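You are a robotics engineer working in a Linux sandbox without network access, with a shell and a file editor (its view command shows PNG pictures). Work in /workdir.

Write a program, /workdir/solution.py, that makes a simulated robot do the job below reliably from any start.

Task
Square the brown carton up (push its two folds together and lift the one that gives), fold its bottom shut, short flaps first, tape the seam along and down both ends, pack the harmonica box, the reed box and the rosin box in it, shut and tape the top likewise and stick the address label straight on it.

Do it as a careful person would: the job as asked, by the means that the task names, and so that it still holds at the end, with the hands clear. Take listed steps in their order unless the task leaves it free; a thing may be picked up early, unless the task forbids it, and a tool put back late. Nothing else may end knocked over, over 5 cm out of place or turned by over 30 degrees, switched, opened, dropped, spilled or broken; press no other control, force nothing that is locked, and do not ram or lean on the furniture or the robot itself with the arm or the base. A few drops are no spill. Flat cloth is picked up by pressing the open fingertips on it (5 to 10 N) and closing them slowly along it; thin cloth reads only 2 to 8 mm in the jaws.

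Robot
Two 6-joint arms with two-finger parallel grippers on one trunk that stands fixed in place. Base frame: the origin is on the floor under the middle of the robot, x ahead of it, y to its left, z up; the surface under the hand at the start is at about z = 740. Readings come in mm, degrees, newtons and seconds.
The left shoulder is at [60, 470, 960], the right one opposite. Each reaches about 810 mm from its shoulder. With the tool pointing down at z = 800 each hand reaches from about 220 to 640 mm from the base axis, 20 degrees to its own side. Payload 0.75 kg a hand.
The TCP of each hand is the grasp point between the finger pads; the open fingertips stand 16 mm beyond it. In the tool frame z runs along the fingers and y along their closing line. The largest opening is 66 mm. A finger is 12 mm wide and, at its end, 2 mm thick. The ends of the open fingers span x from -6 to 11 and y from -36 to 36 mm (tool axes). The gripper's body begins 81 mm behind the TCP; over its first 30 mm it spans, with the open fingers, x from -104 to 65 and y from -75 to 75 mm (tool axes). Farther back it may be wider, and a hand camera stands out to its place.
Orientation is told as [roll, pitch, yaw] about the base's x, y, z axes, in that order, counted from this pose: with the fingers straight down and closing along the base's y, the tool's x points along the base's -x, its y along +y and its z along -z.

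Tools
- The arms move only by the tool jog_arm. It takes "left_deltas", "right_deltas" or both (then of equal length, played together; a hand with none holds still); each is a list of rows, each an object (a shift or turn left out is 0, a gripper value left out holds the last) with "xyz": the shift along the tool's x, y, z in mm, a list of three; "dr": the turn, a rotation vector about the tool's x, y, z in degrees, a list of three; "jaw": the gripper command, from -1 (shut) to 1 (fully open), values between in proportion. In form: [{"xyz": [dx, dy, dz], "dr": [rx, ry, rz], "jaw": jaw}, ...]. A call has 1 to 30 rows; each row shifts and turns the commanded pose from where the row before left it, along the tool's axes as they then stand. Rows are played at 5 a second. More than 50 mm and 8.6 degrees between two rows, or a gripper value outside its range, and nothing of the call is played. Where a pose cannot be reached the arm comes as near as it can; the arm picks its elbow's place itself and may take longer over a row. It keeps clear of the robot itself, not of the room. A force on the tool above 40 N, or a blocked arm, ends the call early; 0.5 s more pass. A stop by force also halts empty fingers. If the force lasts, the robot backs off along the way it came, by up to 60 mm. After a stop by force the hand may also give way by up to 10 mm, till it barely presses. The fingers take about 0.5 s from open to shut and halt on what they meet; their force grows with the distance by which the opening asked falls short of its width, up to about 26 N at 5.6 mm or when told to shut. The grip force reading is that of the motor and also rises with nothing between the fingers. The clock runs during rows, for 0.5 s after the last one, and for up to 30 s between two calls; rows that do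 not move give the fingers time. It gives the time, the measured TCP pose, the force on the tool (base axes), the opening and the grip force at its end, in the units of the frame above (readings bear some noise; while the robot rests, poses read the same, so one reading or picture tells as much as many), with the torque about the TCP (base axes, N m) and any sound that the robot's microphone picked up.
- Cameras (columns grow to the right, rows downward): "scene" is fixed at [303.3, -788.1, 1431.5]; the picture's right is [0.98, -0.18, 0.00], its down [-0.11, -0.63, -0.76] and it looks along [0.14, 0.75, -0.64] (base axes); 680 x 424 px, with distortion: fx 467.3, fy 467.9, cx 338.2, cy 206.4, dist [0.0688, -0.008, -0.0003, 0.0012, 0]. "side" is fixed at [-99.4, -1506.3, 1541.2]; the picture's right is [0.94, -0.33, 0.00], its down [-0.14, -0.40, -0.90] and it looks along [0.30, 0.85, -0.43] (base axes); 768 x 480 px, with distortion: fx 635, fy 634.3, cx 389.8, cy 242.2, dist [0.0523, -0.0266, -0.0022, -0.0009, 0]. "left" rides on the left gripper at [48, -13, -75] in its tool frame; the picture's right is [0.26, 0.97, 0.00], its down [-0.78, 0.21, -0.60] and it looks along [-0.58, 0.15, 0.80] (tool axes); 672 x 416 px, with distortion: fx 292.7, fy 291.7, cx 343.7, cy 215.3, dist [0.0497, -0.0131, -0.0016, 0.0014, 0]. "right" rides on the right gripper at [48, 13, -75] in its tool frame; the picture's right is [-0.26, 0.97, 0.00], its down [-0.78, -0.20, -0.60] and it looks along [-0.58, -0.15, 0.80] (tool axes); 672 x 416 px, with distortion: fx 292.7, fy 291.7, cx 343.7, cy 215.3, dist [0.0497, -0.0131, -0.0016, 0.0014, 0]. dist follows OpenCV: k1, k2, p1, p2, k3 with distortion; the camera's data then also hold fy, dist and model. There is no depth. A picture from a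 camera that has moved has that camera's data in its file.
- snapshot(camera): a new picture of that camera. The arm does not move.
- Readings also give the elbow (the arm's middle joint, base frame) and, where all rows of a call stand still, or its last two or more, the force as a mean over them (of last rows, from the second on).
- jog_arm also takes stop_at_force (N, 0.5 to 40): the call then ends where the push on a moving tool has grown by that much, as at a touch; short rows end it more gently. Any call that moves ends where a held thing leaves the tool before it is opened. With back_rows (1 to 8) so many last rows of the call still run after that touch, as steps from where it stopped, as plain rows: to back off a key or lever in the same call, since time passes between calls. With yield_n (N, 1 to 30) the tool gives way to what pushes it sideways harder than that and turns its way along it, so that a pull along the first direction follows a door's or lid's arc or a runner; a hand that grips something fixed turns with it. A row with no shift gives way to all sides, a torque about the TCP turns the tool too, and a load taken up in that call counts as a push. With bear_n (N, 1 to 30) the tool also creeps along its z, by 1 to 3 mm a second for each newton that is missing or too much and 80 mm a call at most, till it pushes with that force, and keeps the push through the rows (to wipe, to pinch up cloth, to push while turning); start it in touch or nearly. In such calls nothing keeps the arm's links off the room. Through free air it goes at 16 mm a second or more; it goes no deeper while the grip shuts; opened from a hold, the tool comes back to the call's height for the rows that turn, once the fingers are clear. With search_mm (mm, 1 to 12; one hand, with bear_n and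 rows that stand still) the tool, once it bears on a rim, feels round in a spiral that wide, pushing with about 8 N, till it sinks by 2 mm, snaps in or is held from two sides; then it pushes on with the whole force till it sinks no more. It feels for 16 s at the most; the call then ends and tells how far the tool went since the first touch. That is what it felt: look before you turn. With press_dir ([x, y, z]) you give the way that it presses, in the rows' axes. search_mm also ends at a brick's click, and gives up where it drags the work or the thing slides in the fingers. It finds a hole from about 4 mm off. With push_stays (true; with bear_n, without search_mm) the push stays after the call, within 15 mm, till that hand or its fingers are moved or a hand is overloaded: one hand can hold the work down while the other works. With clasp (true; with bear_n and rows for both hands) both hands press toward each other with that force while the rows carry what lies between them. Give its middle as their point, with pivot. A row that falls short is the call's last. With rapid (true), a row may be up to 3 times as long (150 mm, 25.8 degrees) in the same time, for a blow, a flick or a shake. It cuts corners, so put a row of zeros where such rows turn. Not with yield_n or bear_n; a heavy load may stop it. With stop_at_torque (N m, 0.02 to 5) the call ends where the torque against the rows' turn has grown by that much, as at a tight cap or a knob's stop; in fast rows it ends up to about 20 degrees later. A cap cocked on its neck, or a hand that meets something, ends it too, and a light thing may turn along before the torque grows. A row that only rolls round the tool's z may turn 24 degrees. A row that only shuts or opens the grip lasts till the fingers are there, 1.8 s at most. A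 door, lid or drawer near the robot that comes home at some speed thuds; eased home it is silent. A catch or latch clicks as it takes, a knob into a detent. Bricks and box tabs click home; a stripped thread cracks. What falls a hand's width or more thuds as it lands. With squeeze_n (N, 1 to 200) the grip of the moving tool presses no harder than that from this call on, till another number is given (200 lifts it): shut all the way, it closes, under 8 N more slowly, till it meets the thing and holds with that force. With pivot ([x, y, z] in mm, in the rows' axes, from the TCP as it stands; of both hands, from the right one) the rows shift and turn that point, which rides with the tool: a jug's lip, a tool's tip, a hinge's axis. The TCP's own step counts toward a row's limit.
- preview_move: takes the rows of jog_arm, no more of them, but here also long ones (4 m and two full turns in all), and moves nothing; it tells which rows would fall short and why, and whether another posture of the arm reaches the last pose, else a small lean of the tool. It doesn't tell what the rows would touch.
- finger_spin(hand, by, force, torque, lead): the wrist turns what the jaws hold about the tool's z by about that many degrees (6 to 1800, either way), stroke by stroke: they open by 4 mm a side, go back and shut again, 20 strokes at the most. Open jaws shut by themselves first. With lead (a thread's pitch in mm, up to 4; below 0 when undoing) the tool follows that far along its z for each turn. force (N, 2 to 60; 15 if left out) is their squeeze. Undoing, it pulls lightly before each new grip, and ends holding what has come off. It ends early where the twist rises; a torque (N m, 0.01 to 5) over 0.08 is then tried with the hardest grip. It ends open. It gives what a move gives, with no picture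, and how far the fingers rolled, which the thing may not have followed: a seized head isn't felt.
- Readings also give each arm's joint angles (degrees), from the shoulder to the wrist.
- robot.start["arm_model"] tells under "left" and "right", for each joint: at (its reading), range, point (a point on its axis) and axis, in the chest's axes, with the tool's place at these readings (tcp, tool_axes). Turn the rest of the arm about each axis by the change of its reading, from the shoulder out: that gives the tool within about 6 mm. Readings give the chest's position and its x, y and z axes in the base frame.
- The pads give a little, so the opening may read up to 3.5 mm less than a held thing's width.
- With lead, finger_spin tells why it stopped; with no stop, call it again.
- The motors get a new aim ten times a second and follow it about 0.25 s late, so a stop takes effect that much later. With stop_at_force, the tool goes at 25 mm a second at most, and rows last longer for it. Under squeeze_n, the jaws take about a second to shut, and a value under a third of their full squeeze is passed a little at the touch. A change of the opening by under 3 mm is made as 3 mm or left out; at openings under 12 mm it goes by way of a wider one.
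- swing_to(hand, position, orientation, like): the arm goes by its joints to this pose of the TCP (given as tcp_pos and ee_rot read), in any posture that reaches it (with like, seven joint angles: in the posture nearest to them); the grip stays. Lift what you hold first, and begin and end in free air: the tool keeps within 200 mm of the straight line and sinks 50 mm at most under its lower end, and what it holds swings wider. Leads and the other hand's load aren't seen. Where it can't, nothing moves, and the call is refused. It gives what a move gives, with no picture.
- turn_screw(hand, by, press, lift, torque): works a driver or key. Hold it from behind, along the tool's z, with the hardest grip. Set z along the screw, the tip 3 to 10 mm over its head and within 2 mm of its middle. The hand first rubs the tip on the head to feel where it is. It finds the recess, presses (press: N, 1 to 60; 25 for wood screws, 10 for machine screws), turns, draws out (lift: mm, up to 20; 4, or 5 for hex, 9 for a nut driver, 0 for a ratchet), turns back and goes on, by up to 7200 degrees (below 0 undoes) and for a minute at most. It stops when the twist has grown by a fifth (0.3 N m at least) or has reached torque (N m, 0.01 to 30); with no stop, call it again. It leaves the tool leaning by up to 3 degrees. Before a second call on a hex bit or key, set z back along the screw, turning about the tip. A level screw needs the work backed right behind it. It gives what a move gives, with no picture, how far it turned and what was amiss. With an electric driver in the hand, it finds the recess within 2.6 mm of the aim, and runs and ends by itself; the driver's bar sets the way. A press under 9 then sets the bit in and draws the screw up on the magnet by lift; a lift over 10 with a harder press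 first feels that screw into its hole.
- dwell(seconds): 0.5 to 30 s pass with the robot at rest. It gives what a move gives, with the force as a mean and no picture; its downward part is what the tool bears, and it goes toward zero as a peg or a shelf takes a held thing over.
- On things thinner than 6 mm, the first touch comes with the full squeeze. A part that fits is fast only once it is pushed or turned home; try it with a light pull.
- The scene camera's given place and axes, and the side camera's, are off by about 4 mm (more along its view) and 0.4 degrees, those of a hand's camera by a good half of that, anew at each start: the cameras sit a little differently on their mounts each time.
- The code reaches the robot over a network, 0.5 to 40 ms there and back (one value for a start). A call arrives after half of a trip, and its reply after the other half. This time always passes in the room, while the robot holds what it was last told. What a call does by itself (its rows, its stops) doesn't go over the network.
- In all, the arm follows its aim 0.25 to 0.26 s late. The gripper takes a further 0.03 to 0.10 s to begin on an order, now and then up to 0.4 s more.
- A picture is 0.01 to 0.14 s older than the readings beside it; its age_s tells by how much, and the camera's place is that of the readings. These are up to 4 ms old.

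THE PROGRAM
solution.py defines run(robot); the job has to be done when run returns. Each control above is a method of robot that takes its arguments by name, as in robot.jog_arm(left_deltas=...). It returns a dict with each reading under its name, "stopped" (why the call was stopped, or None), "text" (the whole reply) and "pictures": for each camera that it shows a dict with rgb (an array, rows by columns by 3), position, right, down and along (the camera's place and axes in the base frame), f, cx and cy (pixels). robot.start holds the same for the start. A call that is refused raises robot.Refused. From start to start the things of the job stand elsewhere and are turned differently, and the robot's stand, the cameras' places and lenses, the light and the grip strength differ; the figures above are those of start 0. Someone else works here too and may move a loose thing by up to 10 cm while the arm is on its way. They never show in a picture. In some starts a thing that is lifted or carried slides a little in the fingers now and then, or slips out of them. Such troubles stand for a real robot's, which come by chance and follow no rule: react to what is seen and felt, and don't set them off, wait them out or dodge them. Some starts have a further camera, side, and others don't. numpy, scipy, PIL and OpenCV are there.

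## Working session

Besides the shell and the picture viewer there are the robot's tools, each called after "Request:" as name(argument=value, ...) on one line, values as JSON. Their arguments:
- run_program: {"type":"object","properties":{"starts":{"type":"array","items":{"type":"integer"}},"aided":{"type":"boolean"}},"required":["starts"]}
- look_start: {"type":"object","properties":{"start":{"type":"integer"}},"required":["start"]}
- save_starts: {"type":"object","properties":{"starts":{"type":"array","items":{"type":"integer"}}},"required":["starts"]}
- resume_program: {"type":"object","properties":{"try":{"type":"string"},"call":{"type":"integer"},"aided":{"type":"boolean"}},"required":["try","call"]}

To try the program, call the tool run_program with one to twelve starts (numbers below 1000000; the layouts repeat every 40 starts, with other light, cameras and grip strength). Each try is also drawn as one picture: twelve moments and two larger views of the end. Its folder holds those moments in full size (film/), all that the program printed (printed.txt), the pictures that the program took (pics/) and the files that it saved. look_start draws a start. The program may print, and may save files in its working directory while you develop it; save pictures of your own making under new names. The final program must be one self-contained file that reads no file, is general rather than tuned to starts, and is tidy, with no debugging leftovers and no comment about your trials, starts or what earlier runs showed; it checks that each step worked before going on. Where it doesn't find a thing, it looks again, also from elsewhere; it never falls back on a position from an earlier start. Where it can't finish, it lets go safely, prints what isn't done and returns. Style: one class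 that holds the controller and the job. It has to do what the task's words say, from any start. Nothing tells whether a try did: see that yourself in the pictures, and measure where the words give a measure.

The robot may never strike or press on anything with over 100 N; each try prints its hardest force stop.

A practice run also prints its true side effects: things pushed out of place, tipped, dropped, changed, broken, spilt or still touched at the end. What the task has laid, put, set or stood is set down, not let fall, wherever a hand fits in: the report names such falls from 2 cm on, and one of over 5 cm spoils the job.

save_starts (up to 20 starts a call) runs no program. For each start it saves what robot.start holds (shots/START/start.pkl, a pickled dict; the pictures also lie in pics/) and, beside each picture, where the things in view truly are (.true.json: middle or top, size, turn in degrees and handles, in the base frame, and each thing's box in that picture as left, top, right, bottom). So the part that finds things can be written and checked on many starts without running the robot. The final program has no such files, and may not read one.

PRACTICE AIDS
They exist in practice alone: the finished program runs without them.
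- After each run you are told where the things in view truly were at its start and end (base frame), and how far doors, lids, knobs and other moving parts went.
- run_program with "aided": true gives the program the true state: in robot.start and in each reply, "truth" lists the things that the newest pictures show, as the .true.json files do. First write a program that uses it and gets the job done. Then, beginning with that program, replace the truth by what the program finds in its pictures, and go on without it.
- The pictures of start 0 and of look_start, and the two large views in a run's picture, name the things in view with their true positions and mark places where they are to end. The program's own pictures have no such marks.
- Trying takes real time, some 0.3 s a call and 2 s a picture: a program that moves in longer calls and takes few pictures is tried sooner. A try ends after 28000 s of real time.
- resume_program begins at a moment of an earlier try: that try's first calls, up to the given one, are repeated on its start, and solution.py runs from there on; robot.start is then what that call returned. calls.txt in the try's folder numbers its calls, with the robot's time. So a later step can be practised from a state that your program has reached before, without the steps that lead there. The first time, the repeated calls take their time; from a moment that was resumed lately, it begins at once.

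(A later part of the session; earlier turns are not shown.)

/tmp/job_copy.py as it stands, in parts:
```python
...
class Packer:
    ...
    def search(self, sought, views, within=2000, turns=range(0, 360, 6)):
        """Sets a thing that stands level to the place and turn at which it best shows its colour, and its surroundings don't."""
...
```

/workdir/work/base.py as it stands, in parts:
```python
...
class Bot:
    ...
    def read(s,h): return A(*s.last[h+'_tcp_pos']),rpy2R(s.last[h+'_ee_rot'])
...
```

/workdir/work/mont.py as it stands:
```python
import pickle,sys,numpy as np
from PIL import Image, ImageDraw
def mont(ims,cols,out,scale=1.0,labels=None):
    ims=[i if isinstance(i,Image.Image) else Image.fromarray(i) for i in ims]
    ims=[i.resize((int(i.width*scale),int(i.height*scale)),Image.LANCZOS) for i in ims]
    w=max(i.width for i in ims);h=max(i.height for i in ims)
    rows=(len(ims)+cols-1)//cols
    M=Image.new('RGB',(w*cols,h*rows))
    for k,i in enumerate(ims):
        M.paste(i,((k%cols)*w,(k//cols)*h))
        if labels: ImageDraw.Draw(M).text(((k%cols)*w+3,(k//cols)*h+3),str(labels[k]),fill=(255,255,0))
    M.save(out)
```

```bash
cd /workdir; cat work/src/20_ctl.py
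```

```text
class Packer:
    """Drives the two arms, finds the things in the pictures and does the job."""

    def __init__(self, robot):
        self.robot = robot
        self.last = dict(robot.start)
        self.random = np.random.default_rng(0)
        self.offset = {h: np.zeros(6) for h in HANDS}  # true joint angles minus read ones
        self.shift = {h: np.zeros(3) for h in HANDS}  # the shoulder's true place minus its given one
        self.bias = {h: np.zeros(6) for h in HANDS}  # where the joints rest beyond what sag() tells
        self.play = {h: np.zeros(6) for h in HANDS}  # the way each joint last moved
        self.burden = {h: (0, np.zeros(3)) for h in HANDS}  # the weight that a hand carries, and its middle
        self.aimed = {h: self.joints(h) for h in HANDS}
        self.command = {h: forward(h, self.drive(h, self.aimed[h], 0)) for h in HANDS}
        self.anchored = {h: False for h in HANDS}  # whether the robot is known to hold self.command
        self.load = {h: np.zeros((0, 4)) for h in HANDS}  # what a hand carries, as balls
        self.mount = {h: seen_from(self.pose(h), camera_pose(robot.start["pictures"][h])) for h in HANDS}
        self.skew = {camera: np.zeros(6) for camera in robot.start["pictures"]}  # how each camera is off its given pose
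        self.grey = {}  # the table's colour in each camera
        self.things = {}
        self.hoped = []  # how the carton may be after the step in hand
        self.done = set()  # the steps that have been taken
        self.holds = {h: None for h in HANDS}  # the name of what a hand carries
        self.grasp = {}  # a hand's pose in the frame of what it carries
        self.handled = None  # the name of the loose thing that the step in hand is about
        self.cramped = False  # whether the last step failed for want of reach
        self.heard = []  # the sounds so far
        self.home = None  # where the gun belongs
        self.edge, self.end = None, None  # the x of the table's near edge, and the y of its left end
        self.room = {"table": block((500, 0, TABLE - 200), (2000, 3000, 400)),
                     "shelf": block((-100, 0, 690), (566, 1300, 288)),
                     "wall": block((500, 900, 1000), (3000, 500, 2000))}

    # ---- Moving the arms

    def call(self, name, **arguments):
        reply = getattr(self.robot, name)(**arguments)
        self.last.update(reply)
        self.heard += " ".join(re.findall("heard: (.*)", reply["text"])).replace(",", " ").split()
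        return reply

    def joints(self, hand):
        return np.delete(vec(*self.last[hand + "_joint angles"]), 2) + self.offset[hand]

    def pose(self, hand):
        """Where the tool is: its reading, corrected by what the pictures have told of the arm."""
        q = self.joints(hand)
        (p0, axes0), (p1, axes1) = forward(hand, q - self.offset[hand]), shifted(forward(hand, q), self.shift[hand])
        roll, pitch, yaw = self.last[hand + "_ee_rot"]
        return self.last[hand + "_tcp_pos"] + p1 - p0, axes1 @ axes0.T @ rz(yaw) @ ry(pitch) @ rx(roll) @ DOWN

    def goal(self, hand):
        return shifted(forward(hand, self.aimed[hand]), self.shift[hand])

    def postures(self, hand, pose):
        return inverse(hand, shifted(pose, -self.shift[hand]))

    def miss(self, hand):
        """How far something keeps the tool from its goal."""
        return self.pose(hand)[0] - self.goal(hand)[0]

    def gap(self, hand):
        return self.last[hand + "_finger_gap"]

    def drive(self, hand, q, play):
        """The joint command under which the arm comes to rest at q."""
        weight, middle = self.burden[hand]
        return (q - self.offset[hand] - self.bias[hand] - sag(hand, q) + FRICTION_LAG * play
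                + give(hand, q, weight * UP, middle))

    def play_joints(self, paths, hold=0, **options):
        """Plays equally long lists of joint angles, one a hand."""
        paths = {h: list(qs) + [qs[-1]] * hold for h, qs in paths.items()}
        for first in range(0, len(next(iter(paths.values()))), 30):
            rows = {hand: [] for hand in paths}
            for hand, qs in paths.items():
                for q in qs[first:first + 30]:
                    self.play[hand] = np.clip(self.play[hand] + (q - self.aimed[hand]) * 4, -1, 1)
                    step, axes = seen_from(self.command[hand], forward(hand, self.drive(hand, q, self.play[hand])))
                    row = vec(step, turn_between(np.eye(3), axes))
                    row /= max(1, *np.linalg.norm(row, axis=1) / ROW_LIMITS)
                    rows[hand].append({"xyz": row[0].tolist(), "dr": row[1].tolist()})
                    self.command[hand], self.aimed[hand] = placed(self.command[hand], (row[0], turn(row[1]))), q
            self.jog(rows, **options)

    def jog(self, rows, **options):
        """Plays rows, a list a hand. Raises if the robot stops them."""
        try:
            stopped = self.call("jog_arm", **{hand + "_deltas": rows[hand] for hand in rows}, **options)["stopped"]
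        except self.robot.Refused as refusal:
            stopped = str(refusal)
        if stopped:
            for hand in rows:
                self.aimed[hand], self.play[hand], self.anchored[hand] = self.joints(hand), np.zeros(6), False
                self.command[hand] = forward(hand, self.drive(hand, self.aimed[hand], 0))
            raise RuntimeError("a move was stopped: " + stopped)

    def chain(self, ways, begin, step, angle):
        """Joint angles, a list a hand, from begin along lists of poses in straight lines and small steps. Also gives
        the places of the poses in these lists. None where a pose can't be reached without a jump."""
        paths, marks = {h: [begin[h]] for h in ways}, [0]
        for k in range(len(next(iter(ways.values())))):
            starts = {h: forward(h, paths[h][-1]) for h in ways}
            moves = {h: (ways[h][k][0] - self.shift[h] - p, turn_between(axes, ways[h][k][1])) for h, (p, axes) in starts.items()}
            full = 1 / math.ceil(max(max(np.linalg.norm(d) / step, np.linalg.norm(w) / angle, 1) - 1e-6
                                     for d, w in moves.values()))
            done, stride = 0, full
            while done < 1 - 1e-6:
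                share, found = min(done + stride, 1), {}
                for h, (p, axes) in starts.items():
                    pose = p + share * moves[h][0], axes @ turn(share * moves[h][1])
                    found[h] = next((q for q in inverse(h, pose) if np.abs(q - paths[h][-1]).max() < 2 * angle + 4), None)
                if any(q is None for q in found.values()):
                    stride /= 2
                    if stride < full / 10:
                        return None
                    continue
                done, stride = share, min(2 * stride, full)
                for h in ways:
                    paths[h].append(found[h])
            marks.append(len(paths[h]) - 1)
        return paths, marks

    def follow(self, ways, step=20, angle=5, **options):
        """Takes one hand or both along lists of poses in straight lines."""
        found = self.chain(ways, self.aimed, step, angle)
        if not found:
            raise RuntimeError("a pose is out of reach")
        if len(found[1]) > 1:
            self.play_joints({h: path[1:] for h, path in found[0].items()}, **options)

    def go(self, hand, *poses, **options):
        self.follow({hand: poses}, **options)

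    def nudge(self, hand, by, **options):
        self.go(hand, shifted(self.goal(hand), by), **options)

    def settle(self, poses, rounds=2, axes=(1, 1, 1)):
        """Brings the tools' points to those of these poses, along the base's axes named, by aiming beyond them."""
        for _ in range(rounds):
            lacks = {h: (pose[0] - self.pose(h)[0]) * axes for h, pose in poses.items()}
            if max(np.linalg.norm(lack) for lack in lacks.values()) < 1:
                break
            aims = {h: np.clip(self.goal(h)[0] + lacks[h], pose[0] - 20, pose[0] + 20) for h, pose in poses.items()}
            self.follow({h: [shifted(self.goal(h), (aims[h] - self.goal(h)[0]) * axes)] for h in poses}, step=6, hold=1)

    def grip(self, gaps, **options):
        """Sets the opening of one hand or both."""
        self.jog({hand: [{"jaw": 2 * gap / OPENING - 1}] * 3 for hand, gap in gaps.items()}, **options)

    def learn(self, hand):
        """In free air: takes what the arm is off its goal into the next commands."""
        self.bias[hand] += 0.6 * np.clip(self.joints(hand) - self.aimed[hand], -3, 3)

    def swing(self, hand, target):
        """In free air: moves the arm by its joints, and so sets its command outright, which rows only add to."""
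        q = self.drive(hand, target, self.play[hand])
        position, axes = forward(hand, q)
        angles = Rotation.from_matrix(axes @ DOWN.T).as_euler("xyz", degrees=True)
        try:
            reply = self.call("swing_to", hand=hand, position=position.tolist(), orientation=angles.tolist(),
                              like=np.insert(q, 2, 0).tolist())
        except self.robot.Refused as refusal:
            self.note("swing refused", refusal)
            return False
        self.aimed[hand], self.command[hand], self.anchored[hand] = target, (position, axes), not reply["stopped"]
        return True

    def adopt(self, hand):
        """Goes on from where the arm is, after it has failed to follow."""
        self.aimed[hand], self.play[hand], self.anchored[hand] = self.joints(hand), np.zeros(6), False
        if not self.swing(hand, self.aimed[hand]):
            raise RuntimeError(f"the {hand} arm doesn't follow")

    # ---- Keeping clear of things

    def balls(self, hand, q, gap=None):
        """The arm and what it carries as balls (x, y, z, radius) in the base frame."""
        (tcp, axes), elbow, wrist, _ = linkage(hand, q)
        finger = FINGER + (0, (self.gap(hand) if gap is None else gap) / 2, 0, 0)
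        tool = carried((tcp, axes), np.vstack([finger, finger * (1, -1, 1, 1), GRIPPER, self.load[hand]]))
        links = np.vstack([np.linspace(wrist, elbow, 7), np.linspace(elbow, SHOULDER[hand], 6)[1:]])
        return np.vstack([tool, np.column_stack([links, np.full(len(links), 45)])]) + (*self.shift[hand], 0)

    def clearance(self, hand, q, ignore=(), other=None, fingers=True, gap=None):
        """The least distance from the arm to the room, to its own upper part and to the other arm's balls."""
        balls = self.balls(hand, q, gap)[0 if fingers else 2 * len(FINGER):]
        column = [(*SHOULDER[h][:2], z, 85) for h in HANDS for z in (860, 930)]
        return min(room_between(balls, self.obstacles(*ignore)), distance(balls[:-12], np.vstack([balls[-5:], column])) - 10,
                   math.inf if other is None else distance(balls, other) - 10)

    def obstacles(self, *ignore):
        return [box for name, boxes in self.room.items() if name not in ignore for box in boxes]

    def other_arm(self, hand):
        return self.balls(OTHER[hand], self.aimed[OTHER[hand]])

    def route(self, hand, target):
        """The legs, as pairs of joint angles, of a way through free air to target."""
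        start, other = self.aimed[hand], self.other_arm(hand)
        ends = [(forward(hand, q)[0], self.clearance(hand, q, other=other) - 3) for q in (start, target)]

        def clear(q):
            tcp = forward(hand, q)[0]
            need = min([30] + [room + 0.15 * np.linalg.norm(tcp - place) for place, room in ends])
            return self.clearance(hand, q, other=other) >= need

        def free(a, b):
            path = [q for leg in legs(a, b) for q in strides(hand, *leg)]
            return all(clear(q) for q in path[3::4]) and all(clear(q) for q in path)

        def exits(q):
            poses = [shifted(backed(forward(hand, q), back), rise * UP) for back, rise in ((0, 60), (50, 30), (0, 150), (80, 100))]
            return ([c for pose in poses for c in inverse(hand, pose) if np.abs(c - q).max() < 60]
                    + [vec(q[0], -15, 110, *q[3:]), vec(15, -25, 115, *q[3:])])

        nodes, fresh, known = [start, target], exits(start) + exits(target), {}
        for spread in np.linspace(1, 3, 6):
            nodes += [q for q in fresh if slack(q) > 5 and abs(q[4]) > 14 and clear(q)]
            costs = np.array([[20 + np.abs((b - a) * (2, 2, 1.5, 1, 1, 0.7)).max() + 60 * (a[4] * b[4] < 0) for b in nodes]
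                              for a in nodes])
            while True:
                for edge, fine in known.items():
                    costs[edge] *= fine
                before = dijkstra(costs, indices=0, return_predecessors=True)[1]
                if before[1] < 0:
                    break
                edges = [(before[1], 1)]
                while edges[0][0]:
                    edges.insert(0, (before[edges[0][0]], edges[0][0]))
                for i, j in edges:
                    if (i, j) not in known:
                        known[i, j] = known[j, i] = free(nodes[i], nodes[j])
                    if not known[i, j]:
                        break
                else:
                    return [leg for i, j in edges for leg in legs(nodes[i], nodes[j])]
            fresh = [start + self.random.random() * (target - start) + vec(0, -12, -8, 0, 0, 0)
                     + spread * self.random.normal(0, (12, 12, 12, 25, 25, 25)) for _ in range(25)]
        raise RuntimeError(f"the {hand} arm finds no free way")

    def travel(self, hand, target):
        """Takes the arm through free air to these joint angles."""
        for _ in range(3):
            for straightens, group in itertools.groupby(self.route(hand, target), lambda leg: leg[0][4] * leg[1][4] < 0):
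                path = [q for leg in group for q in strides(hand, *leg)]
                if not straightens:
                    self.play_joints({hand: path})
                elif not self.swing(hand, path[-1]):
                    self.flip_aloft(hand, path[-1][3:])
                    break
                if np.abs(self.joints(hand) - path[-1]).max() > 12:
                    self.note("astray", self.joints(hand), path[-1])
                    self.adopt(hand)
                    break
            else:
                if not self.anchored[hand]:
                    self.swing(hand, target)
                self.learn(hand)
                return
        raise RuntimeError(f"the {hand} arm doesn't get where it is sent")

    def flip_aloft(self, hand, wrist):
        """Takes the wrist through its straight posture to these angles high over the table, where a stray arm hits nothing."""
        self.travel(hand, vec(*REST[:3], *self.aimed[hand][3:]))
        if not self.swing(hand, vec(*REST[:3], *wrist)):
            self.play_joints({hand: strides(hand, self.aimed[hand], vec(*REST[:3], *wrist))})
            self.adopt(hand)

    def rate(self, hand, poses, ignore=(), gap=None, other=None, absent=()):
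        """The best way to hold the arm along poses, as a score and the joint angles at each; under 0 it won't do."""
        ways = [(-1000, [self.aimed[hand]])]
        for first in self.postures(hand, poses[0]) if all(self.postures(hand, pose) for pose in poses) else ():
            found = self.chain({hand: poses[1:]}, {hand: first}, 60, 15)
            if not found:
                continue
            path = found[0][hand]
            score = min(min(slack(q) - 4, abs(q[4]) - 10, (q[2] - 26) * 0.7, 25) for q in path)
            if score > 0:
                room = min(self.clearance(hand, q, ignore, other, False, gap) for q in path)
                score = min(score, room - 3, self.clearance(hand, first, absent, other, True, gap) - 5)
            ways.append((score, [path[k] for k in found[1]]))
        return max(ways, key=lambda way: self.handiness(hand, *way))

    def handiness(self, hand, score, path):
        """A score, raised a little if the arm hasn't far to go."""
        return score + (score > 0) * 10 / (1 + np.abs(path[0] - self.aimed[hand]).max() / 100)

    def best_score(self, hand, way, options=((),), **checks):
        return max((self.rate(hand, way(*option), **checks)[0] for option in options), default=-1)

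    def ready(self, way, options, common=((),), **checks):
        """Takes one arm or both to the beginning of those poses way(hand, *common option, *own option) that suit them
        best and keep them apart. Gives these poses and their options, by hands."""
        def rated(hand, shared):
            other = self.other_arm(hand) if len(options) == 1 else None
            entries = [(*self.rate(hand, way(hand, *shared, *own), other=other, **checks), (*shared, *own)) for own in options[hand]]
            return [SimpleNamespace(hand=hand, score=self.handiness(hand, score, path), first=path[0], option=option,
                                    balls=[self.balls(hand, q) for q in path])
                    for score, path, option in sorted(entries, key=lambda entry: -self.handiness(hand, *entry[:2]))[:8] if score >= 0]

        def merit(plans):
            rooms = [distance(a, b) - 5 for a, b in zip(plans[0].balls, plans[1].balls)] if plans[1:] else []
            return min([plan.score for plan in plans] + rooms) + 0.01 * sum(plan.score for plan in plans)

        choices = [plans for shared in common for plans in itertools.product(*[rated(hand, shared) for hand in options])]
        plans = max(choices, key=merit, default=None)
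        if plans is None or merit(plans) < 0:
            raise RuntimeError("there is no room or reach for the next move")
        self.note("chosen", *[(plan.hand, plan.option) for plan in plans], "score %.0f" % merit(plans))
        if plans[1:] and self.clearance(plans[0].hand, plans[0].first, tuple(self.room), self.other_arm(plans[0].hand)) < 40:
            self.clear_for(plans[0].hand)
        for plan in plans:
            self.travel(plan.hand, plan.first)
        return {plan.hand: way(plan.hand, *plan.option) for plan in plans}, {plan.hand: plan.option for plan in plans}

    def ready_one(self, hand, way, options=((),), **checks):
        ways, chosen = self.ready(lambda _, *option: way(*option), {hand: list(options)}, **checks)
        return ways[hand], chosen[hand]

    def clear_for(self, hand):
        """Takes the other arm out of the way."""
        self.travel(OTHER[hand], REST)
```

```bash
cd /workdir; cat work/dryall; (NOISE=1 timeout 3000 work/dryall > work/dry_all.txt 2>&1 &) ; work/sec 078 35 "tape the top" 170 | head -120
```

```text
#!/bin/bash
cd /workdir/work; export OMP_NUM_THREADS=1 OPENBLAS_NUM_THREADS=1
(python3 dry.py "list(${1:-range(40)})[::2]" > /tmp/d1.txt 2>&1 & python3 dry.py "list(${1:-range(40)})[1::2]" > /tmp/d2.txt 2>&1; wait)
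cat /tmp/d1.txt /tmp/d2.txt | grep " OK " | awk '{printf "%s(%s) ",$1,$NF}'; echo; cat /tmp/d1.txt /tmp/d2.txt | grep -v "^Couldn\| OK \|^$" | cut -c1-220

== s21 #631 t=1223 22:51 tape the top
 case50/2 carton uprigh (378,-149,-48) [39.6 88.4 39.3 89.9] err [-1.6 1.1 0.1] [-1. 2. 0. 0.] a0.87 tilt 90 
near #640 L p[331 -81 961] e[ 1 -2 4] F[-2 4 0] g66 R p[ 402 -221 865] e[9 3 9] F[7 2 6] g0 | [443, -77, 792] -43 90 btf=86 fbf=90 ftf=39 ltf=89 lw=88 rtf=89 rw=88
 case51/2 carton uprigh (384,-140,-43) [86.8 89.6 39.3 89.8] err [-0.4 0.6 0.6] [1. 0. 0. 0.] a0.92 tilt 90 
both #645 L p[327 -86 863] e[ 12 -15 41] F[ 2 2 21] g65.8 R p[ 399 -221 862] e[5 2 6] F[4 1 4] g0 | [443, -77, 792] -43 90 btf=90 fbf=90 ftf=90 lbf=89 ltf=90 lw=88 rtf=90
 case52/2 carton uprigh (384,-140,-43) [90.3 90. 90.3 90. ] err [-0.4 1.1 0.7] [-0. 0. -0. 0.] a0.90 tilt 90 
 case53/3 gun (417,-638,11) err [-1.2 3.1 0.3] a0.79 tilt 0 
 case54/3 gun (417,-638,11) err [-0.9 2.8 0.5] a0.73 tilt 0 
lifted #665 L p[327 -86 863] e[ 12 -15 41] F[ 3 0 21] g65.8 R p[ 381 -660 874] e[-1 -1 -2] F[ 0 0 -10] g21.8 | [443, -77, 792] -43 90 btf=90 fbf=90 ftf=90 ltf=90 lw=88 rt
 taping score 2.9999999999997584
 case55 in_hand gun shift [ 0.2 2.4 -1.3] turn [-0.5 4.9 1.7] fit [ 551.7 -289.8 941.7] tilt 95.8 pitch 83 truth {'centre': [553, -292, 942], 'yaw': 95, 'tilt': 95}
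 case56/2 carton uprigh (384,-140,-43) [90.3 90. 90.3 90. ] err [-0.4 1. 0.6] [-0. 0. -0. 0.] a0.90 tilt 90 
 pitches 128 22
 SOUND #677 heard: rip, snap, rip, snap, rip, rip
 heard ['rip', 'snap', 'rip', 'snap', 'rip', 'rip']
on #678 L p[327 -86 863] e[ 12 -14 41] F[ 3 -1 22] g65.8 R p[ 588 -320 965] e[ 7 -17 -4] F[ 8 -3 -8] g22 | [443, -77, 792] -43 90 btf=90 fbf=90 ftf=90 lbf=89 ltf=90 lw=88
 roller [134.4 -1.5 0.8] heard 6 {'rip', 'snap'}
 heard ['rip', 'rip', 'rip', 'rip', 'rip', 'rip']
half #681 L p[327 -86 863] e[ 12 -15 41] F[ 2 -1 21] g65.8 R p[ 413 -161 1037] e[ 5 -1 13] F[6 4 3] g21.9 | [443, -77, 792] -43 90 btf=90 fbf=90 ftf=90 lbf=89 ltf=90 lw=8
 roller [ 8.9 1. 11.7] heard 6 {'rip'}
 heard ['rip', 'rip', 'rip', 'rip']
 heard ['rip']
second #692 L p[413 -77 860] e[ 8 -15 49] F[ 0 0 22] g0 R p[178 58 898] e[-16 7 1] F[-5 13 -7] g21.9 | [443, -77, 792] -43 90 btf=90 fbf=90 ftf=90 lbf=89 ltf=90 lw=88 rtf
 roller [-128.8 4.2 -43.4] heard 11 {'rip'}
 SOUND #694 heard: snap
down #702 L p[430 -62 902] e[ 1 -1 1] F[ 1 -2 -2] g0 R p[ 383 -660 772] e[ 2 -2 2] F[-2 3 2] g21.9 | [443, -77, 792] -43 90 btf=90 fbf=90 ftf=90 lbf=89 ltf=90 lw=88 rtf=9
 case57/4 carton uprigh (384,-140,-43) [90.2 90. 90.3 90.1] err [-0.8 -0.3 0.5] [-0. 0. -0. -0.] a0.82 tilt 90 
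 tape left [73.9 74.4] [41.6 42.1]
 tape left [43.6 46.4] [43.4 44.8]
 TROUBLE the tape is missing at the left end
== s23 #725 t=1393 22:55 tape the top
 case59/2 carton uprigh (384,-140,-43) [90.2 90. 90.3 90.1] err [-0.8 1.2 0.6] [-0. 0. -0. -0.] a0.80 tilt 90 
near #733 L p[332 -74 956] e[ 0 2 -1] F[0 1 2] g65.8 R p[ 417 -209 864] e[-1 4 0] F[2 1 2] g0 | [443, -77, 792] -43 90 btf=90 fbf=90 ftf=90 ltf=90 lw=88 rtf=90 rw=88
 case60/2 carton uprigh (384,-140,-43) [90.2 90. 90.3 90.1] err [-0.9 1.2 0.6] [-2. 0. -0. -0.] a0.84 tilt 90 
both #738 L p[321 -85 863] e[ 7 -14 41] F[-2 6 20] g65.6 R p[ 416 -209 863] e[-2 4 -1] F[1 2 1] g0 | [443, -77, 792] -43 90 btf=90 fbf=90 ftf=90 ltf=90 lw=88 rtf=90 rw=88
 case61/2 carton uprigh (384,-140,-43) [90.2 90. 90.3 90.1] err [-0.9 1.2 0.6] [-0. 0. -0. -0.] a0.90 tilt 90 
 case62/3 gun (418,-637,12) err [-1.3 2.4 0.9] a0.80 tilt 0 
 case63/3 gun (418,-637,12) err [-1.1 1.9 1.1] a0.72 tilt 0 
lifted #758 L p[321 -85 863] e[ 7 -15 41] F[-2 4 23] g65.6 R p[ 386 -659 875] e[ 2 0 -1] F[ -1 0 -10] g21.8 | [443, -77, 792] -43 90 btf=90 fbf=90 ftf=90 lbf=89 ltf=90 lw
 taping score 2.999999999999929
 case64 in_hand gun shift [ 0.1 1.1 -1.2] turn [-0.7 4.3 2.3] fit [ 546.3 -286.4 943.8] tilt 95.3 pitch 83.8 truth {'centre': [547, -288, 945], 'yaw': 94, 'tilt': 94}
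 case65/2 carton uprigh (384,-140,-43) [90.3 90. 90.3 90.1] err [-0.5 1. 0.7] [-0. 0. -0. -0.] a0.88 tilt 90 
 pitches 128 22
 heard ['rip', 'rip']
on #771 L p[321 -85 863] e[ 7 -15 41] F[-1 4 23] g65.6 R p[ 586 -319 964] e[ 7 -17 -4] F[ 4 -4 -9] g22 | [443, -77, 792] -43 90 btf=90 fbf=90 ftf=90 ltf=90 lw=88 rtf=90 r
 roller [134.8 -2.6 0.7] heard 2 {'rip'}
 heard ['rip', 'rip', 'rip', 'rip', 'rip', 'rip']
half #774 L p[321 -85 863] e[ 7 -15 41] F[-1 3 23] g65.6 R p[ 410 -160 1035] e[ 3 0 14] F[6 4 4] g21.9 | [443, -77, 792] -43 90 bbf=90 btf=90 fbf=90 ftf=90 ltf=90 lw=88 r
 roller [ 7.4 -0.8 12.4] heard 6 {'rip'}
 heard ['rip', 'rip', 'rip']
 heard ['rip']
second #785 L p[414 -77 860] e[ 8 -14 49] F[ 1 -1 22] g0 R p[178 55 897] e[-16 7 1] F[-5 13 -8] g21.9 | [443, -77, 792] -43 90 btf=90 fbf=90 ftf=90 ltf=90 lw=88 rtf=90 rw
 roller [-129.3 2.8 -43.6] heard 10 {'rip'}
 SOUND #787 heard: snap
down #795 L p[431 -61 902] e[1 0 1] F[ 1 -2 -3] g0 R p[ 387 -662 770] e[ 2 -2 1] F[-3 3 3] g21.9 | [443, -77, 792] -43 90 btf=90 fbf=90 ftf=90 ltf=90 lw=88 rtf=90 rw=88 (
 case66/4 carton uprigh (384,-140,-43) [90.2 90. 90.3 90.1] err [-0.3 -0.7 0.5] [-0. 0. -0. -0.] a0.82 tilt 90 
 tape left [74.4 74.8] [41.5 42. ]
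 tape left [43.7 49.2] [43.8 44.9]
 TROUBLE the tape is missing at the left end
== s25 #818 t=1561 22:59 tape the top
 case68/2 carton uprigh (384,-140,-43) [90.2 90. 90.3 90.1] err [-0.6 1.1 0.7] [-0. 0. -0. -0.] a0.80 tilt 90 
near #827 L p[332 -75 956] e[ 0 1 -2] F[ 0 -1 2] g65.6 R p[ 415 -208 862] e[-2 5 -3] F[ 2 2 -5] g0 | [443, -78, 792] -43 90 btf=90 fbf=90 ftf=90 ltf=90 lw=88 rtf=90 rw=88
 case69/2 carton uprigh (384,-141,-43) [90.2 90. 90.3 90.1] err [-0.9 1.8 0.5] [-2. 0. -0. -0.] a0.85 tilt 90 
both #832 L p[322 -86 863] e[ 8 -15 41] F[ 1 0 21] g65.5 R p[ 415 -209 863] e[-1 4 -2] F[ 2 1 -3] g0 | [443, -78, 792] -43 90 bbf=90 btf=90 fbf=90 ftf=90 ltf=90 lw=88 rtf
 case70/2 carton uprigh (384,-141,-43) [90.2 90. 90.3 90.1] err [-0.6 2. 0.6] [-0. 0. -0. -0.] a0.93 tilt 90 
 case71/3 gun (419,-638,14) err [-1. 3.2 0.3] a0.85 tilt 0 
 case72/3 gun (419,-638,14) err [-0.6 2.5 0.5] a0.76 tilt 0 
lifted #852 L p[322 -86 863] e[ 8 -15 41] F[ 2 0 21] g65.5 R p[ 387 -663 876] e[ 1 -2 0] F[ 0 0 -10] g21.8 | [443, -78, 792] -43 90 btf=90 fbf=90 ftf=90 lbf=89 ltf=90 lw=
 taping score 3.0000000000000426
 case73 in_hand gun shift [ 6.3 1.7 -5.3] turn [-0.7 8.4 1.3] fit [ 550.9 -286.2 936.4] tilt 99.4 pitch 79.8 truth {'centre': [552, -287, 933], 'yaw': 77, 'tilt': 98}
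 case74/2 carton uprigh (384,-141,-43) [90.3 90. 90.3 90.1] err [-0.6 1.8 0.6] [-0. 0. -0. -0.] a0.90 tilt 90 
 pitches 128 22
 SOUND #864 heard: rip, snap, rip, rip
 heard ['rip', 'snap', 'rip', 'rip']
on #865 L p[322 -86 864] e[ 8 -15 42] F[ 1 0 22] g65.5 R p[ 589 -323 968] e[ 6 -19 -5] F[ 4 -4 -9] g22 | [443, -77, 792] -43 90 btf=90 fbf=90 ftf=90 ltf=90 lw=88 rtf=90 r
 roller [135.6 -2.6 -0.1] heard 4 {'rip', 'snap'}
 SOUND #867 heard: snap, rip, rip
 heard ['rip', 'snap', 'rip', 'rip']
half #868 L p[322 -86 863] e[ 8 -15 41] F[ 2 -2 21] g65.5 R p[ 412 -161 1045] e[ 4 -1 17] F[6 3 5] g22 | [443, -77, 792] -43 90 btf=90 fbf=90 ftf=90 ltf=90 lw=88 rtf=90 r
 roller [ 9.4 1.8 15.3] heard 4 {'rip', 'snap'}
 heard ['rip', 'rip', 'rip', 'rip', 'rip']
 SOUND #878 heard: rip, rip, snap, rip
 heard ['rip', 'rip', 'snap', 'rip']
second #879 L p[413 -78 860] e[ 8 -15 49] F[-2 0 22] g0 R p[173 62 901] e[-18 8 2] F[-6 15 -8] g21.9 | [443, -77, 792] -43 90 btf=90 fbf=90 ftf=90 ltf=90 lw=88 rtf=90 rw=
 roller [-132.2 3.9 -43.2] heard 13 {'rip', 'snap'}
 SOUND #881 heard: snap
down #889 L p[431 -61 900] e[2 0 0] F[ 2 -3 -2] g0 R p[ 387 -661 770] e[ 2 -3 2] F[-4 3 3] g21.7 | [443, -77, 792] -43 90 btf=90 fbf=90 ftf=90 ltf=90 lw=88 rtf=90 rw=88 (
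 case75/4 carton uprigh (384,-140,-43) [90.2 90.1 90.3 90.2] err [-0.6 -0.9 0.4] [-0. -0. -0. -0.] a0.83 tilt 90 
 tape left [74.1 74.8] [41.5 42. ]
 tape left [61.5 62.6] [43.5 44.2]
 tape right [72.2 73.1] [41.3 41.8]
 tape right [60.3 61.9] [48.3 48.8]
 TROUBLE the strip isn't whole
== s27 #914 t=1736 23:02 tape the top
 case77/2 carton uprigh (384,-140,-43) [90.2 90.1 90.3 90.2] err [-0.8 1. 0.7] [-0. -0. -0. -0.] a0.79 tilt 90 
near #923 L p[333 -75 957] e[ 1 1 -1] F[-1 0 2] g66 R p[ 418 -210 864] e[-2 1 -2] F[-3 -2 -2] g0 | [443, -77, 792] -43 90 btf=90 fbf=90 ftf=90 ltf=90 lw=88 rtf=90 rw=88
 case78/2 carton uprigh (384,-140,-43) [90.2 90.1 90.3 90.2] err [-0.9 1.2 0.7] [-2. -0. -0. -0.] a0.85 tilt 90 
both #928 L p[321 -86 863] e[ 7 -15 41] F[-2 8 21] g65.7 R p[ 419 -209 866] e[ 0 1 -1] F[-3 0 -1] g0 | [443, -77, 792] -43 90 btf=90 fbf=90 ftf=90 ltf=90 lw=88 rtf=90 rw=
 case79/2 carton uprigh (384,-140,-43) [90.2 90.1 90.3 90.2] err [-0.9 1.2 0.6] [-0. -0. -0. -0.] a0.92 tilt 90 
 case80/3 gun (428,-634,15) err [-0.7 2.2 0. ] a0.84 tilt 0 
 case81/3 gun (428,-634,15) err [-0.6 2.2 0.3] a0.77 tilt 0 
 STOP #947 stopped in row 7 (right hand): the held thing left the tool; the commanded pose is now the measured one
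 TROUBLE a move was stopped: stopped in row 7 (right hand): the held thing left the tool; the commanded pose is now the measured one
```

```bash
cd /workdir; python3 - <<'E'
import re,glob
for f in sorted(glob.glob('runs/07[0-8]_start*/log.txt')+glob.glob('runs/06[89]_start*/log.txt')):
    L=open(f).read().split('\n')
    step=''
    for i,l in enumerate(L):
        if l.startswith('== '): step=l.split(' ',5)[-1]
        if l.strip().startswith('pitches'): pit=l.strip()[8:]
        if l.startswith('second '):
            h=L[i-1].strip()
            rol=re.search(r'roller \[(.*?)\]',L[i+1])
            m=re.search(r' R p\[.*?\] e\[(.*?)\] F\[(.*?)\]',l)
            tp=[x.strip() for x in L[i:i+14] if 'tape left' in x]
            print(f.split('/')[1][:3],f.split('/')[1][9:],step[9:12],pit,h.count('rip'),h.count('snap'),'|',rol and ' '.join(rol.group(1).split()),'| e',' '.join(m.group(1).split()),'F',' '.join(m.group(2).split()),'|',tp[1][10:] if len(tp)>1 else '')
E
```

```text
068 0 bot 128 14 2 0 | None | e -19 7 -2 F -6 21 -7 | [70.5 71.6] [46.8 47.6]
068 0 top 124 22 3 1 | None | e -18 5 -3 F -6 14 -8 | [60.1 61.1] [46.2 47.3]
068 1 bot 128 14 2 0 | None | e -20 5 -3 F -6 15 -7 | [67.7 69.6] [49.9 50.8]
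068 1 top 128 22 3 1 | None | e -22 7 -3 F -6 10 -6 | [57.8 58.4] [46.9 48. ]
068 11 bot 128 14 2 0 | None | e -16 7 4 F -7 20 -6 | [71.3 71.9] [46.1 46.9]
068 11 top 128 22 3 1 | None | e -10 4 0 F -6 16 -8 | [64.6 65.5] [43.5 44.4]
068 12 bot 128 14 1 0 | None | e -28 9 -2 F -6 20 -7 | [73.4 74.3] [50.3 51. ]
068 16 bot 128 14 2 0 | None | e -16 6 -1 F -4 9 -6 | [77.  79.2] [44.8 45.7]
068 16 bot 128 18 2 0 | None | e -17 8 -4 F -5 22 -6 | [76.6 79.8] [46.  46.8]
068 16 top 124 22 2 1 | None | e -17 8 -5 F -4 17 -7 | [54.1 56. ] [47.1 50.1]
068 16 top 124 22 2 1 | None | e -17 7 -7 F -5 17 -7 | [54.9 56.9] [47.4 50.5]
068 16 top 124 22 3 1 | None | e -15 9 -5 F -4 17 -7 | [54.8 56.3] [46.9 50.4]
068 16 top 124 22 2 1 | None | e -17 6 -6 F -4 16 -8 | [56.6 57.4] [47.  51.1]
068 2 bot 128 14 2 0 | None | e -20 6 2 F -7 18 -6 | [68.2 69.5] [46.3 47.4]
068 2 top 128 22 3 1 | None | e -20 2 -2 F -7 14 -7 | [61.8 62.7] [45.8 46.4]
068 8 bot 128 14 2 0 | None | e -22 7 -3 F -6 22 -7 | [77.1 78.7] [47.7 48.4]
068 8 top 128 22 3 1 | None | e -19 6 -6 F -4 18 -8 | [65.6 68. ] [48.4 49. ]
074 15 bot 124 14 2 0 | None | e -19 7 -3 F -7 21 -6 | [71.5 73.4] [49.3 52.8]
074 15 top 128 22 2 0 | None | e -19 8 3 F -7 13 -6 | [66.  68.4] [48.4 50.5]
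074 16 bot 124 24 1 0 | None | e -14 7 -2 F -4 22 -4 | [84.8 85.6] [47.  47.8]
074 16 top 124 22 3 1 | None | e -15 7 -4 F -5 18 -8 | [56.6 57.3] [46.7 50. ]
074 17 bot 128 14 2 0 | None | e -18 8 -3 F -6 18 -7 | [73.8 75.8] [48.4 49.5]
074 17 top 128 22 3 1 | None | e -18 7 -3 F -6 14 -7 | 
074 18 bot 128 14 2 0 | None | e -19 7 -3 F -6 19 -7 | [69.3 70.3] [49.4 50.9]
074 18 top 128 22 3 1 | None | e -15 7 -2 F -6 14 -8 | [62.5 63.5] [48.7 49.2]
074 22 bot 128 14 2 0 | None | e -23 9 5 F -8 17 -6 | [67.2 68.7] [46.5 49.1]
074 22 top 120 24 2 0 | None | e -15 9 4 F -5 13 -6 | [60.8 61.9] [44.7 47.4]
074 3 bot 128 14 2 0 | None | e -22 8 -2 F -6 14 -6 | [66.4 67.9] [46.6 47.4]
074 3 top 124 22 3 1 | None | e -19 6 -1 F -7 13 -6 | [59.3 60.1] [46.4 47.9]
074 6 bot 128 14 2 0 | None | e -20 7 3 F -6 17 -7 | [64.8 66.2] [45.2 46.5]
074 6 top 124 22 3 1 | None | e -18 6 0 F -5 11 -5 | [60.1 61. ] [44.7 45. ]
074 7 bot 128 14 2 0 | None | e -18 6 -4 F -6 18 -7 | [74.2 75.2] [46.  47.2]
074 7 top 128 22 3 1 | None | e -18 7 -1 F -5 14 -8 | [69.3 72.5] [45.3 47.7]
074 9 bot 128 14 2 0 | None | e -17 7 0 F -6 18 -7 | [69.7 71.9] [45.  45.9]
074 9 top 124 22 3 1 | None | e -17 6 -1 F -5 17 -7 | [61.3 64.8] [45.1 46. ]
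078 10 bot 128 14 2 0 | None | e -20 8 -3 F -7 20 -7 | [67.3 68.8] [47.2 48. ]
078 10 top 124 22 3 1 | None | e -24 6 -6 F -8 13 -6 | [60.5 62.3] [45.6 46.2]
078 12 bot 128 14 2 0 | None | e -25 7 1 F -6 20 -7 | [73.6 74.7] [49.8 50.4]
078 12 top 124 22 3 1 | None | e -20 8 -3 F -6 15 -8 | [57.4 59. ] [49.7 50.9]
078 23 bot 128 14 2 0 | None | e -19 8 2 F -7 19 -7 | [64.5 65.4] [44.9 45.5]
078 23 top 128 22 2 0 | None | e -18 8 1 F -7 12 -7 | [58.2 58.9] [43.5 44. ]
078 24 bot 128 14 2 0 | None | e -18 6 -1 F -6 20 -6 | [66.4 67.2] [48.3 48.8]
078 24 top 128 22 3 1 | None | e -18 6 1 F -5 15 -7 | [58.9 60.1] [46.  46.5]
078 27 bot 128 14 2 0 | None | e -18 7 1 F -6 18 -6 | [63.7 64.9] [47.7 49.3]
078 27 top 128 22 3 1 | None | e -17 6 -2 F -8 13 -7 | [56.5 57.5] [45.5 48. ]
078 28 bot 128 14 2 0 | None | e -18 7 -2 F -6 15 -6 | [66.  67.7] [45.4 46.7]
078 28 top 124 22 3 1 | None | e -16 7 -3 F -6 16 -8 | [58.9 59.7] [44.8 45.7]
078 30 bot 128 14 2 0 | None | e -21 6 1 F -6 16 -6 | 
078 31 bot 128 14 2 0 | None | e -18 8 -3 F -6 18 -6 | [68.7 70.2] [45.  45.9]
078 31 top 116 22 3 1 | None | e -13 10 6 F -5 15 -8 | [63.5 64.9] [45.3 46.6]
078 32 bot 124 14 2 0 | None | e -17 6 -3 F -6 18 -7 | [71.5 73.9] [50.1 51. ]
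078 32 top 124 22 2 0 | None | e -18 6 0 F -4 14 -8 | [65.4 68.8] [48.6 49.5]
078 33 bot 128 14 2 0 | None | e -23 9 7 F -7 15 -5 | [71.3 74.9] [47.1 47.7]
078 33 top 128 22 2 0 | None | e -21 5 0 F -5 9 -6 | [66.3 69.5] [45.6 46.6]
078 35 bot 128 14 2 0 | None | e -21 5 -1 F -6 16 -6 | [67.1 68.2] [45.6 46.3]
078 35 top 128 22 1 0 | None | e -16 7 1 F -5 13 -7 | [43.6 46.4] [43.4 44.8]
078 35 top 128 22 1 0 | None | e -16 7 1 F -5 13 -8 | [43.7 49.2] [43.8 44.9]
078 35 top 128 22 3 1 | None | e -18 8 2 F -6 15 -8 | [61.5 62.6] [43.5 44.2]
078 39 bot 128 14 2 0 | None | e -22 7 -3 F -8 20 -7 | [69.2 70.6] [46.5 47.2]
078 39 top 124 22 3 1 | None | e -22 5 -2 F -7 10 -6 | [63.4 64.3] [46.1 47.9]
```

```bash
cd /workdir; cat work/pic.py | head -30; grep -n "snapshot" runs/078_start39/calls.txt | tail -32 | cut -c1-100; work/sec 078 39 "tape the top" 100 | tail -22
```

```text
import sys,glob,os;sys.path.insert(0,'/workdir/work')
from mont import *
def pics(run,start):
    d=f'/workdir/runs/{run}_start{start}'
    snaps=[int(l.split()[0]) for l in open(d+'/calls.txt') if 'snapshot' in l]
    P=[f for f in sorted(glob.glob(d+'/pics/*.png'),key=lambda f:int(f.split('/')[-1].split('_')[0])) if '/000_' not in f]
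    return dict(zip(snaps[len(snaps)-len(P):],P)) if len(P)<=len(snaps) else dict(zip(snaps,P[len(P)-len(snaps):]))
def get(run,start,n,cam):
    P=pics(run,start); return P[max(k for k in P if k<=n and cam in os.path.basename(P[k]))]
if __name__=='__main__':
    # pic.py cols scale crop|- run:start:call:cam ...
    I=[];N=[]
    for a in sys.argv[4:]:
        run,start,ns,cam=a.split(':')[:4]
        for n in ns.split(','):
            i=Image.open(get(run,start,int(n),cam)).convert('RGB'); crop=(a.split(':')+[sys.argv[3]])[4]
            I.append(i if crop=='-' else i.crop([int(v) for v in crop.split(',')])); N.append(f'{start}:{n}')
    mont(I,int(sys.argv[1]),'/workdir/work/c1.png',float(sys.argv[2]),N)
987:987 1890.7 s snapshot
989:989 1893.9 s snapshot
990:990 1894.0 s snapshot
991:991 1894.0 s snapshot
996:996 1907.3 s snapshot
997:997 1907.4 s snapshot
998:998 1907.4 s snapshot
1003:1003 1912.0 s snapshot
1006:1006 1917.7 s snapshot
1007:1007 1917.7 s snapshot
1011:1011 1926.0 s snapshot
1012:1012 1926.1 s snapshot
1013:1013 1926.1 s snapshot
1014:1014 1926.2 s snapshot
1015:1015 1926.3 s snapshot
1016:1016 1926.4 s snapshot
1017:1017 1926.4 s snapshot
1021:1021 1929.3 s snapshot
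1022:1022 1929.3 s snapshot
1023:1023 1929.3 s snapshot
1028:1028 1941.6 s snapshot
1029:1029 1941.6 s snapshot
1034:1034 1949.4 s snapshot
1035:1035 1949.4 s snapshot
1038:1038 1955.6 s snapshot
1040:1040 1959.6 s snapshot
1041:1041 1959.7 s snapshot
1042:1042 1959.7 s snapshot
1071:1071 2013.5 s snapshot
1072:1072 2013.5 s snapshot
1075:1075 2019.0 s snapshot
1076:1076 2019.0 s snapshot
 taping score 2.9999999999997584
 case81 in_hand gun shift [ 1.4 2.3 -1.4] turn [-0.7 2.3 1.5] fit [ 544.8 -289.4 937.8] tilt 92.8 pi
 case82/2 carton uprigh (377,-142,-44) [90.3 90. 90.3 90.1] err [3.8 1.1 1.1] [-0. 0. -0. -0.] a0.88
 pitches 124 22
 heard ['rip', 'rip', 'rip']
on #924 L p[323 -85 863] e[ 10 -12 41] F[ 1 -1 21] g65.6 R p[ 575 -315 978] e[ 7 -13 0] F[ 3 -3 -7] 
 roller [131.2 2. 5.5] heard 3 {'rip'}
 heard ['rip', 'rip', 'rip', 'rip', 'rip']
half #927 L p[323 -85 863] e[ 10 -12 41] F[ 2 -2 22] g65.6 R p[ 406 -160 1036] e[ 2 2 14] F[5 3 5] g
 roller [ 5.1 -0.8 12.1] heard 5 {'rip'}
 heard ['rip', 'rip', 'rip', 'rip', 'rip']
 SOUND #937 heard: rip, rip, snap, rip
 heard ['rip', 'rip', 'snap', 'rip']
second #938 L p[411 -78 860] e[ 8 -14 49] F[-1 1 24] g0 R p[170 55 894] e[-22 5 -2] F[-7 10 -6] g21.
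 roller [-132.2 -6.1 -45.9] heard 14 {'rip', 'snap'}
 SOUND #940 heard: snap
down #948 L p[430 -63 901] e[2 0 1] F[ 2 -3 -2] g0 R p[ 335 -661 769] e[-2 -3 2] F[-3 3 3] g21.8 | [
 case83/4 carton uprigh (377,-142,-44) [90.2 90. 90.3 90.1] err [ 1.3 -1.3 1.3] [-0. 0. -0. -0.] a0.
 tape left [76. 76.5] [43.5 44.2]
 tape left [63.4 64.3] [46.1 47.9]
 tape right [71.5 72.5] [41.3 42.1]
 tape right [63.6 63.8] [47.8 48.5]
```

```bash
cd /workdir; awk '$1>=676 && $1<=724' runs/078_start35/calls.txt | cut -c1-60 | tr '\n' ';' | sed 's/ s / /g' | cut -c1-1500; echo; python3 work/pic.py 3 1.0 - 078:35:692,879:right 078:35:692,879:left 078:35:692,879:scene
```

```text
676 1280.7 jog_arm;677 1285.4 jog_arm;678 1285.4 snapshot;679 1292.0 jog_arm;680 1297.9 jog_arm;681 1297.9 snapshot;682 1301.7 jog_arm;683 1303.2 jog_arm;684 1304.6 jog_arm;685 1305.8 swing_to;686 1309.7 jog_arm;687 1313.6 jog_arm;688 1320.1 jog_arm;689 1324.5 jog_arm;690 1328.8 jog_arm;691 1332.1 jog_arm;692 1332.1 snapshot;693 1333.8 jog_arm;694 1339.8 jog_arm;695 1342.3 jog_arm;696 1348.8 jog_arm;697 1353.1 jog_arm;698 1354.1 jog_arm;699 1355.0 jog_arm;700 1356.9 jog_arm;701 1358.0 jog_arm;702 1358.0 snapshot;703 1359.0 jog_arm;704 1360.7 jog_arm;705 1362.8 jog_arm;706 1364.2 jog_arm;707 1365.7 jog_arm;708 1368.9 jog_arm;709 1370.1 swing_to;710 1375.4 jog_arm;711 1375.4 snapshot;712 1381.7 jog_arm;713 1381.7 snapshot;714 1381.8 snapshot;715 1381.8 snapshot;716 1383.8 jog_arm;717 1383.8 snapshot;718 1386.2 jog_arm;719 1388.5 jog_arm;720 1391.1 jog_arm;721 1391.2 snapshot;722 1393.0 jog_arm;723 1393.0 snapshot;724 1393.1 snapshot;
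```

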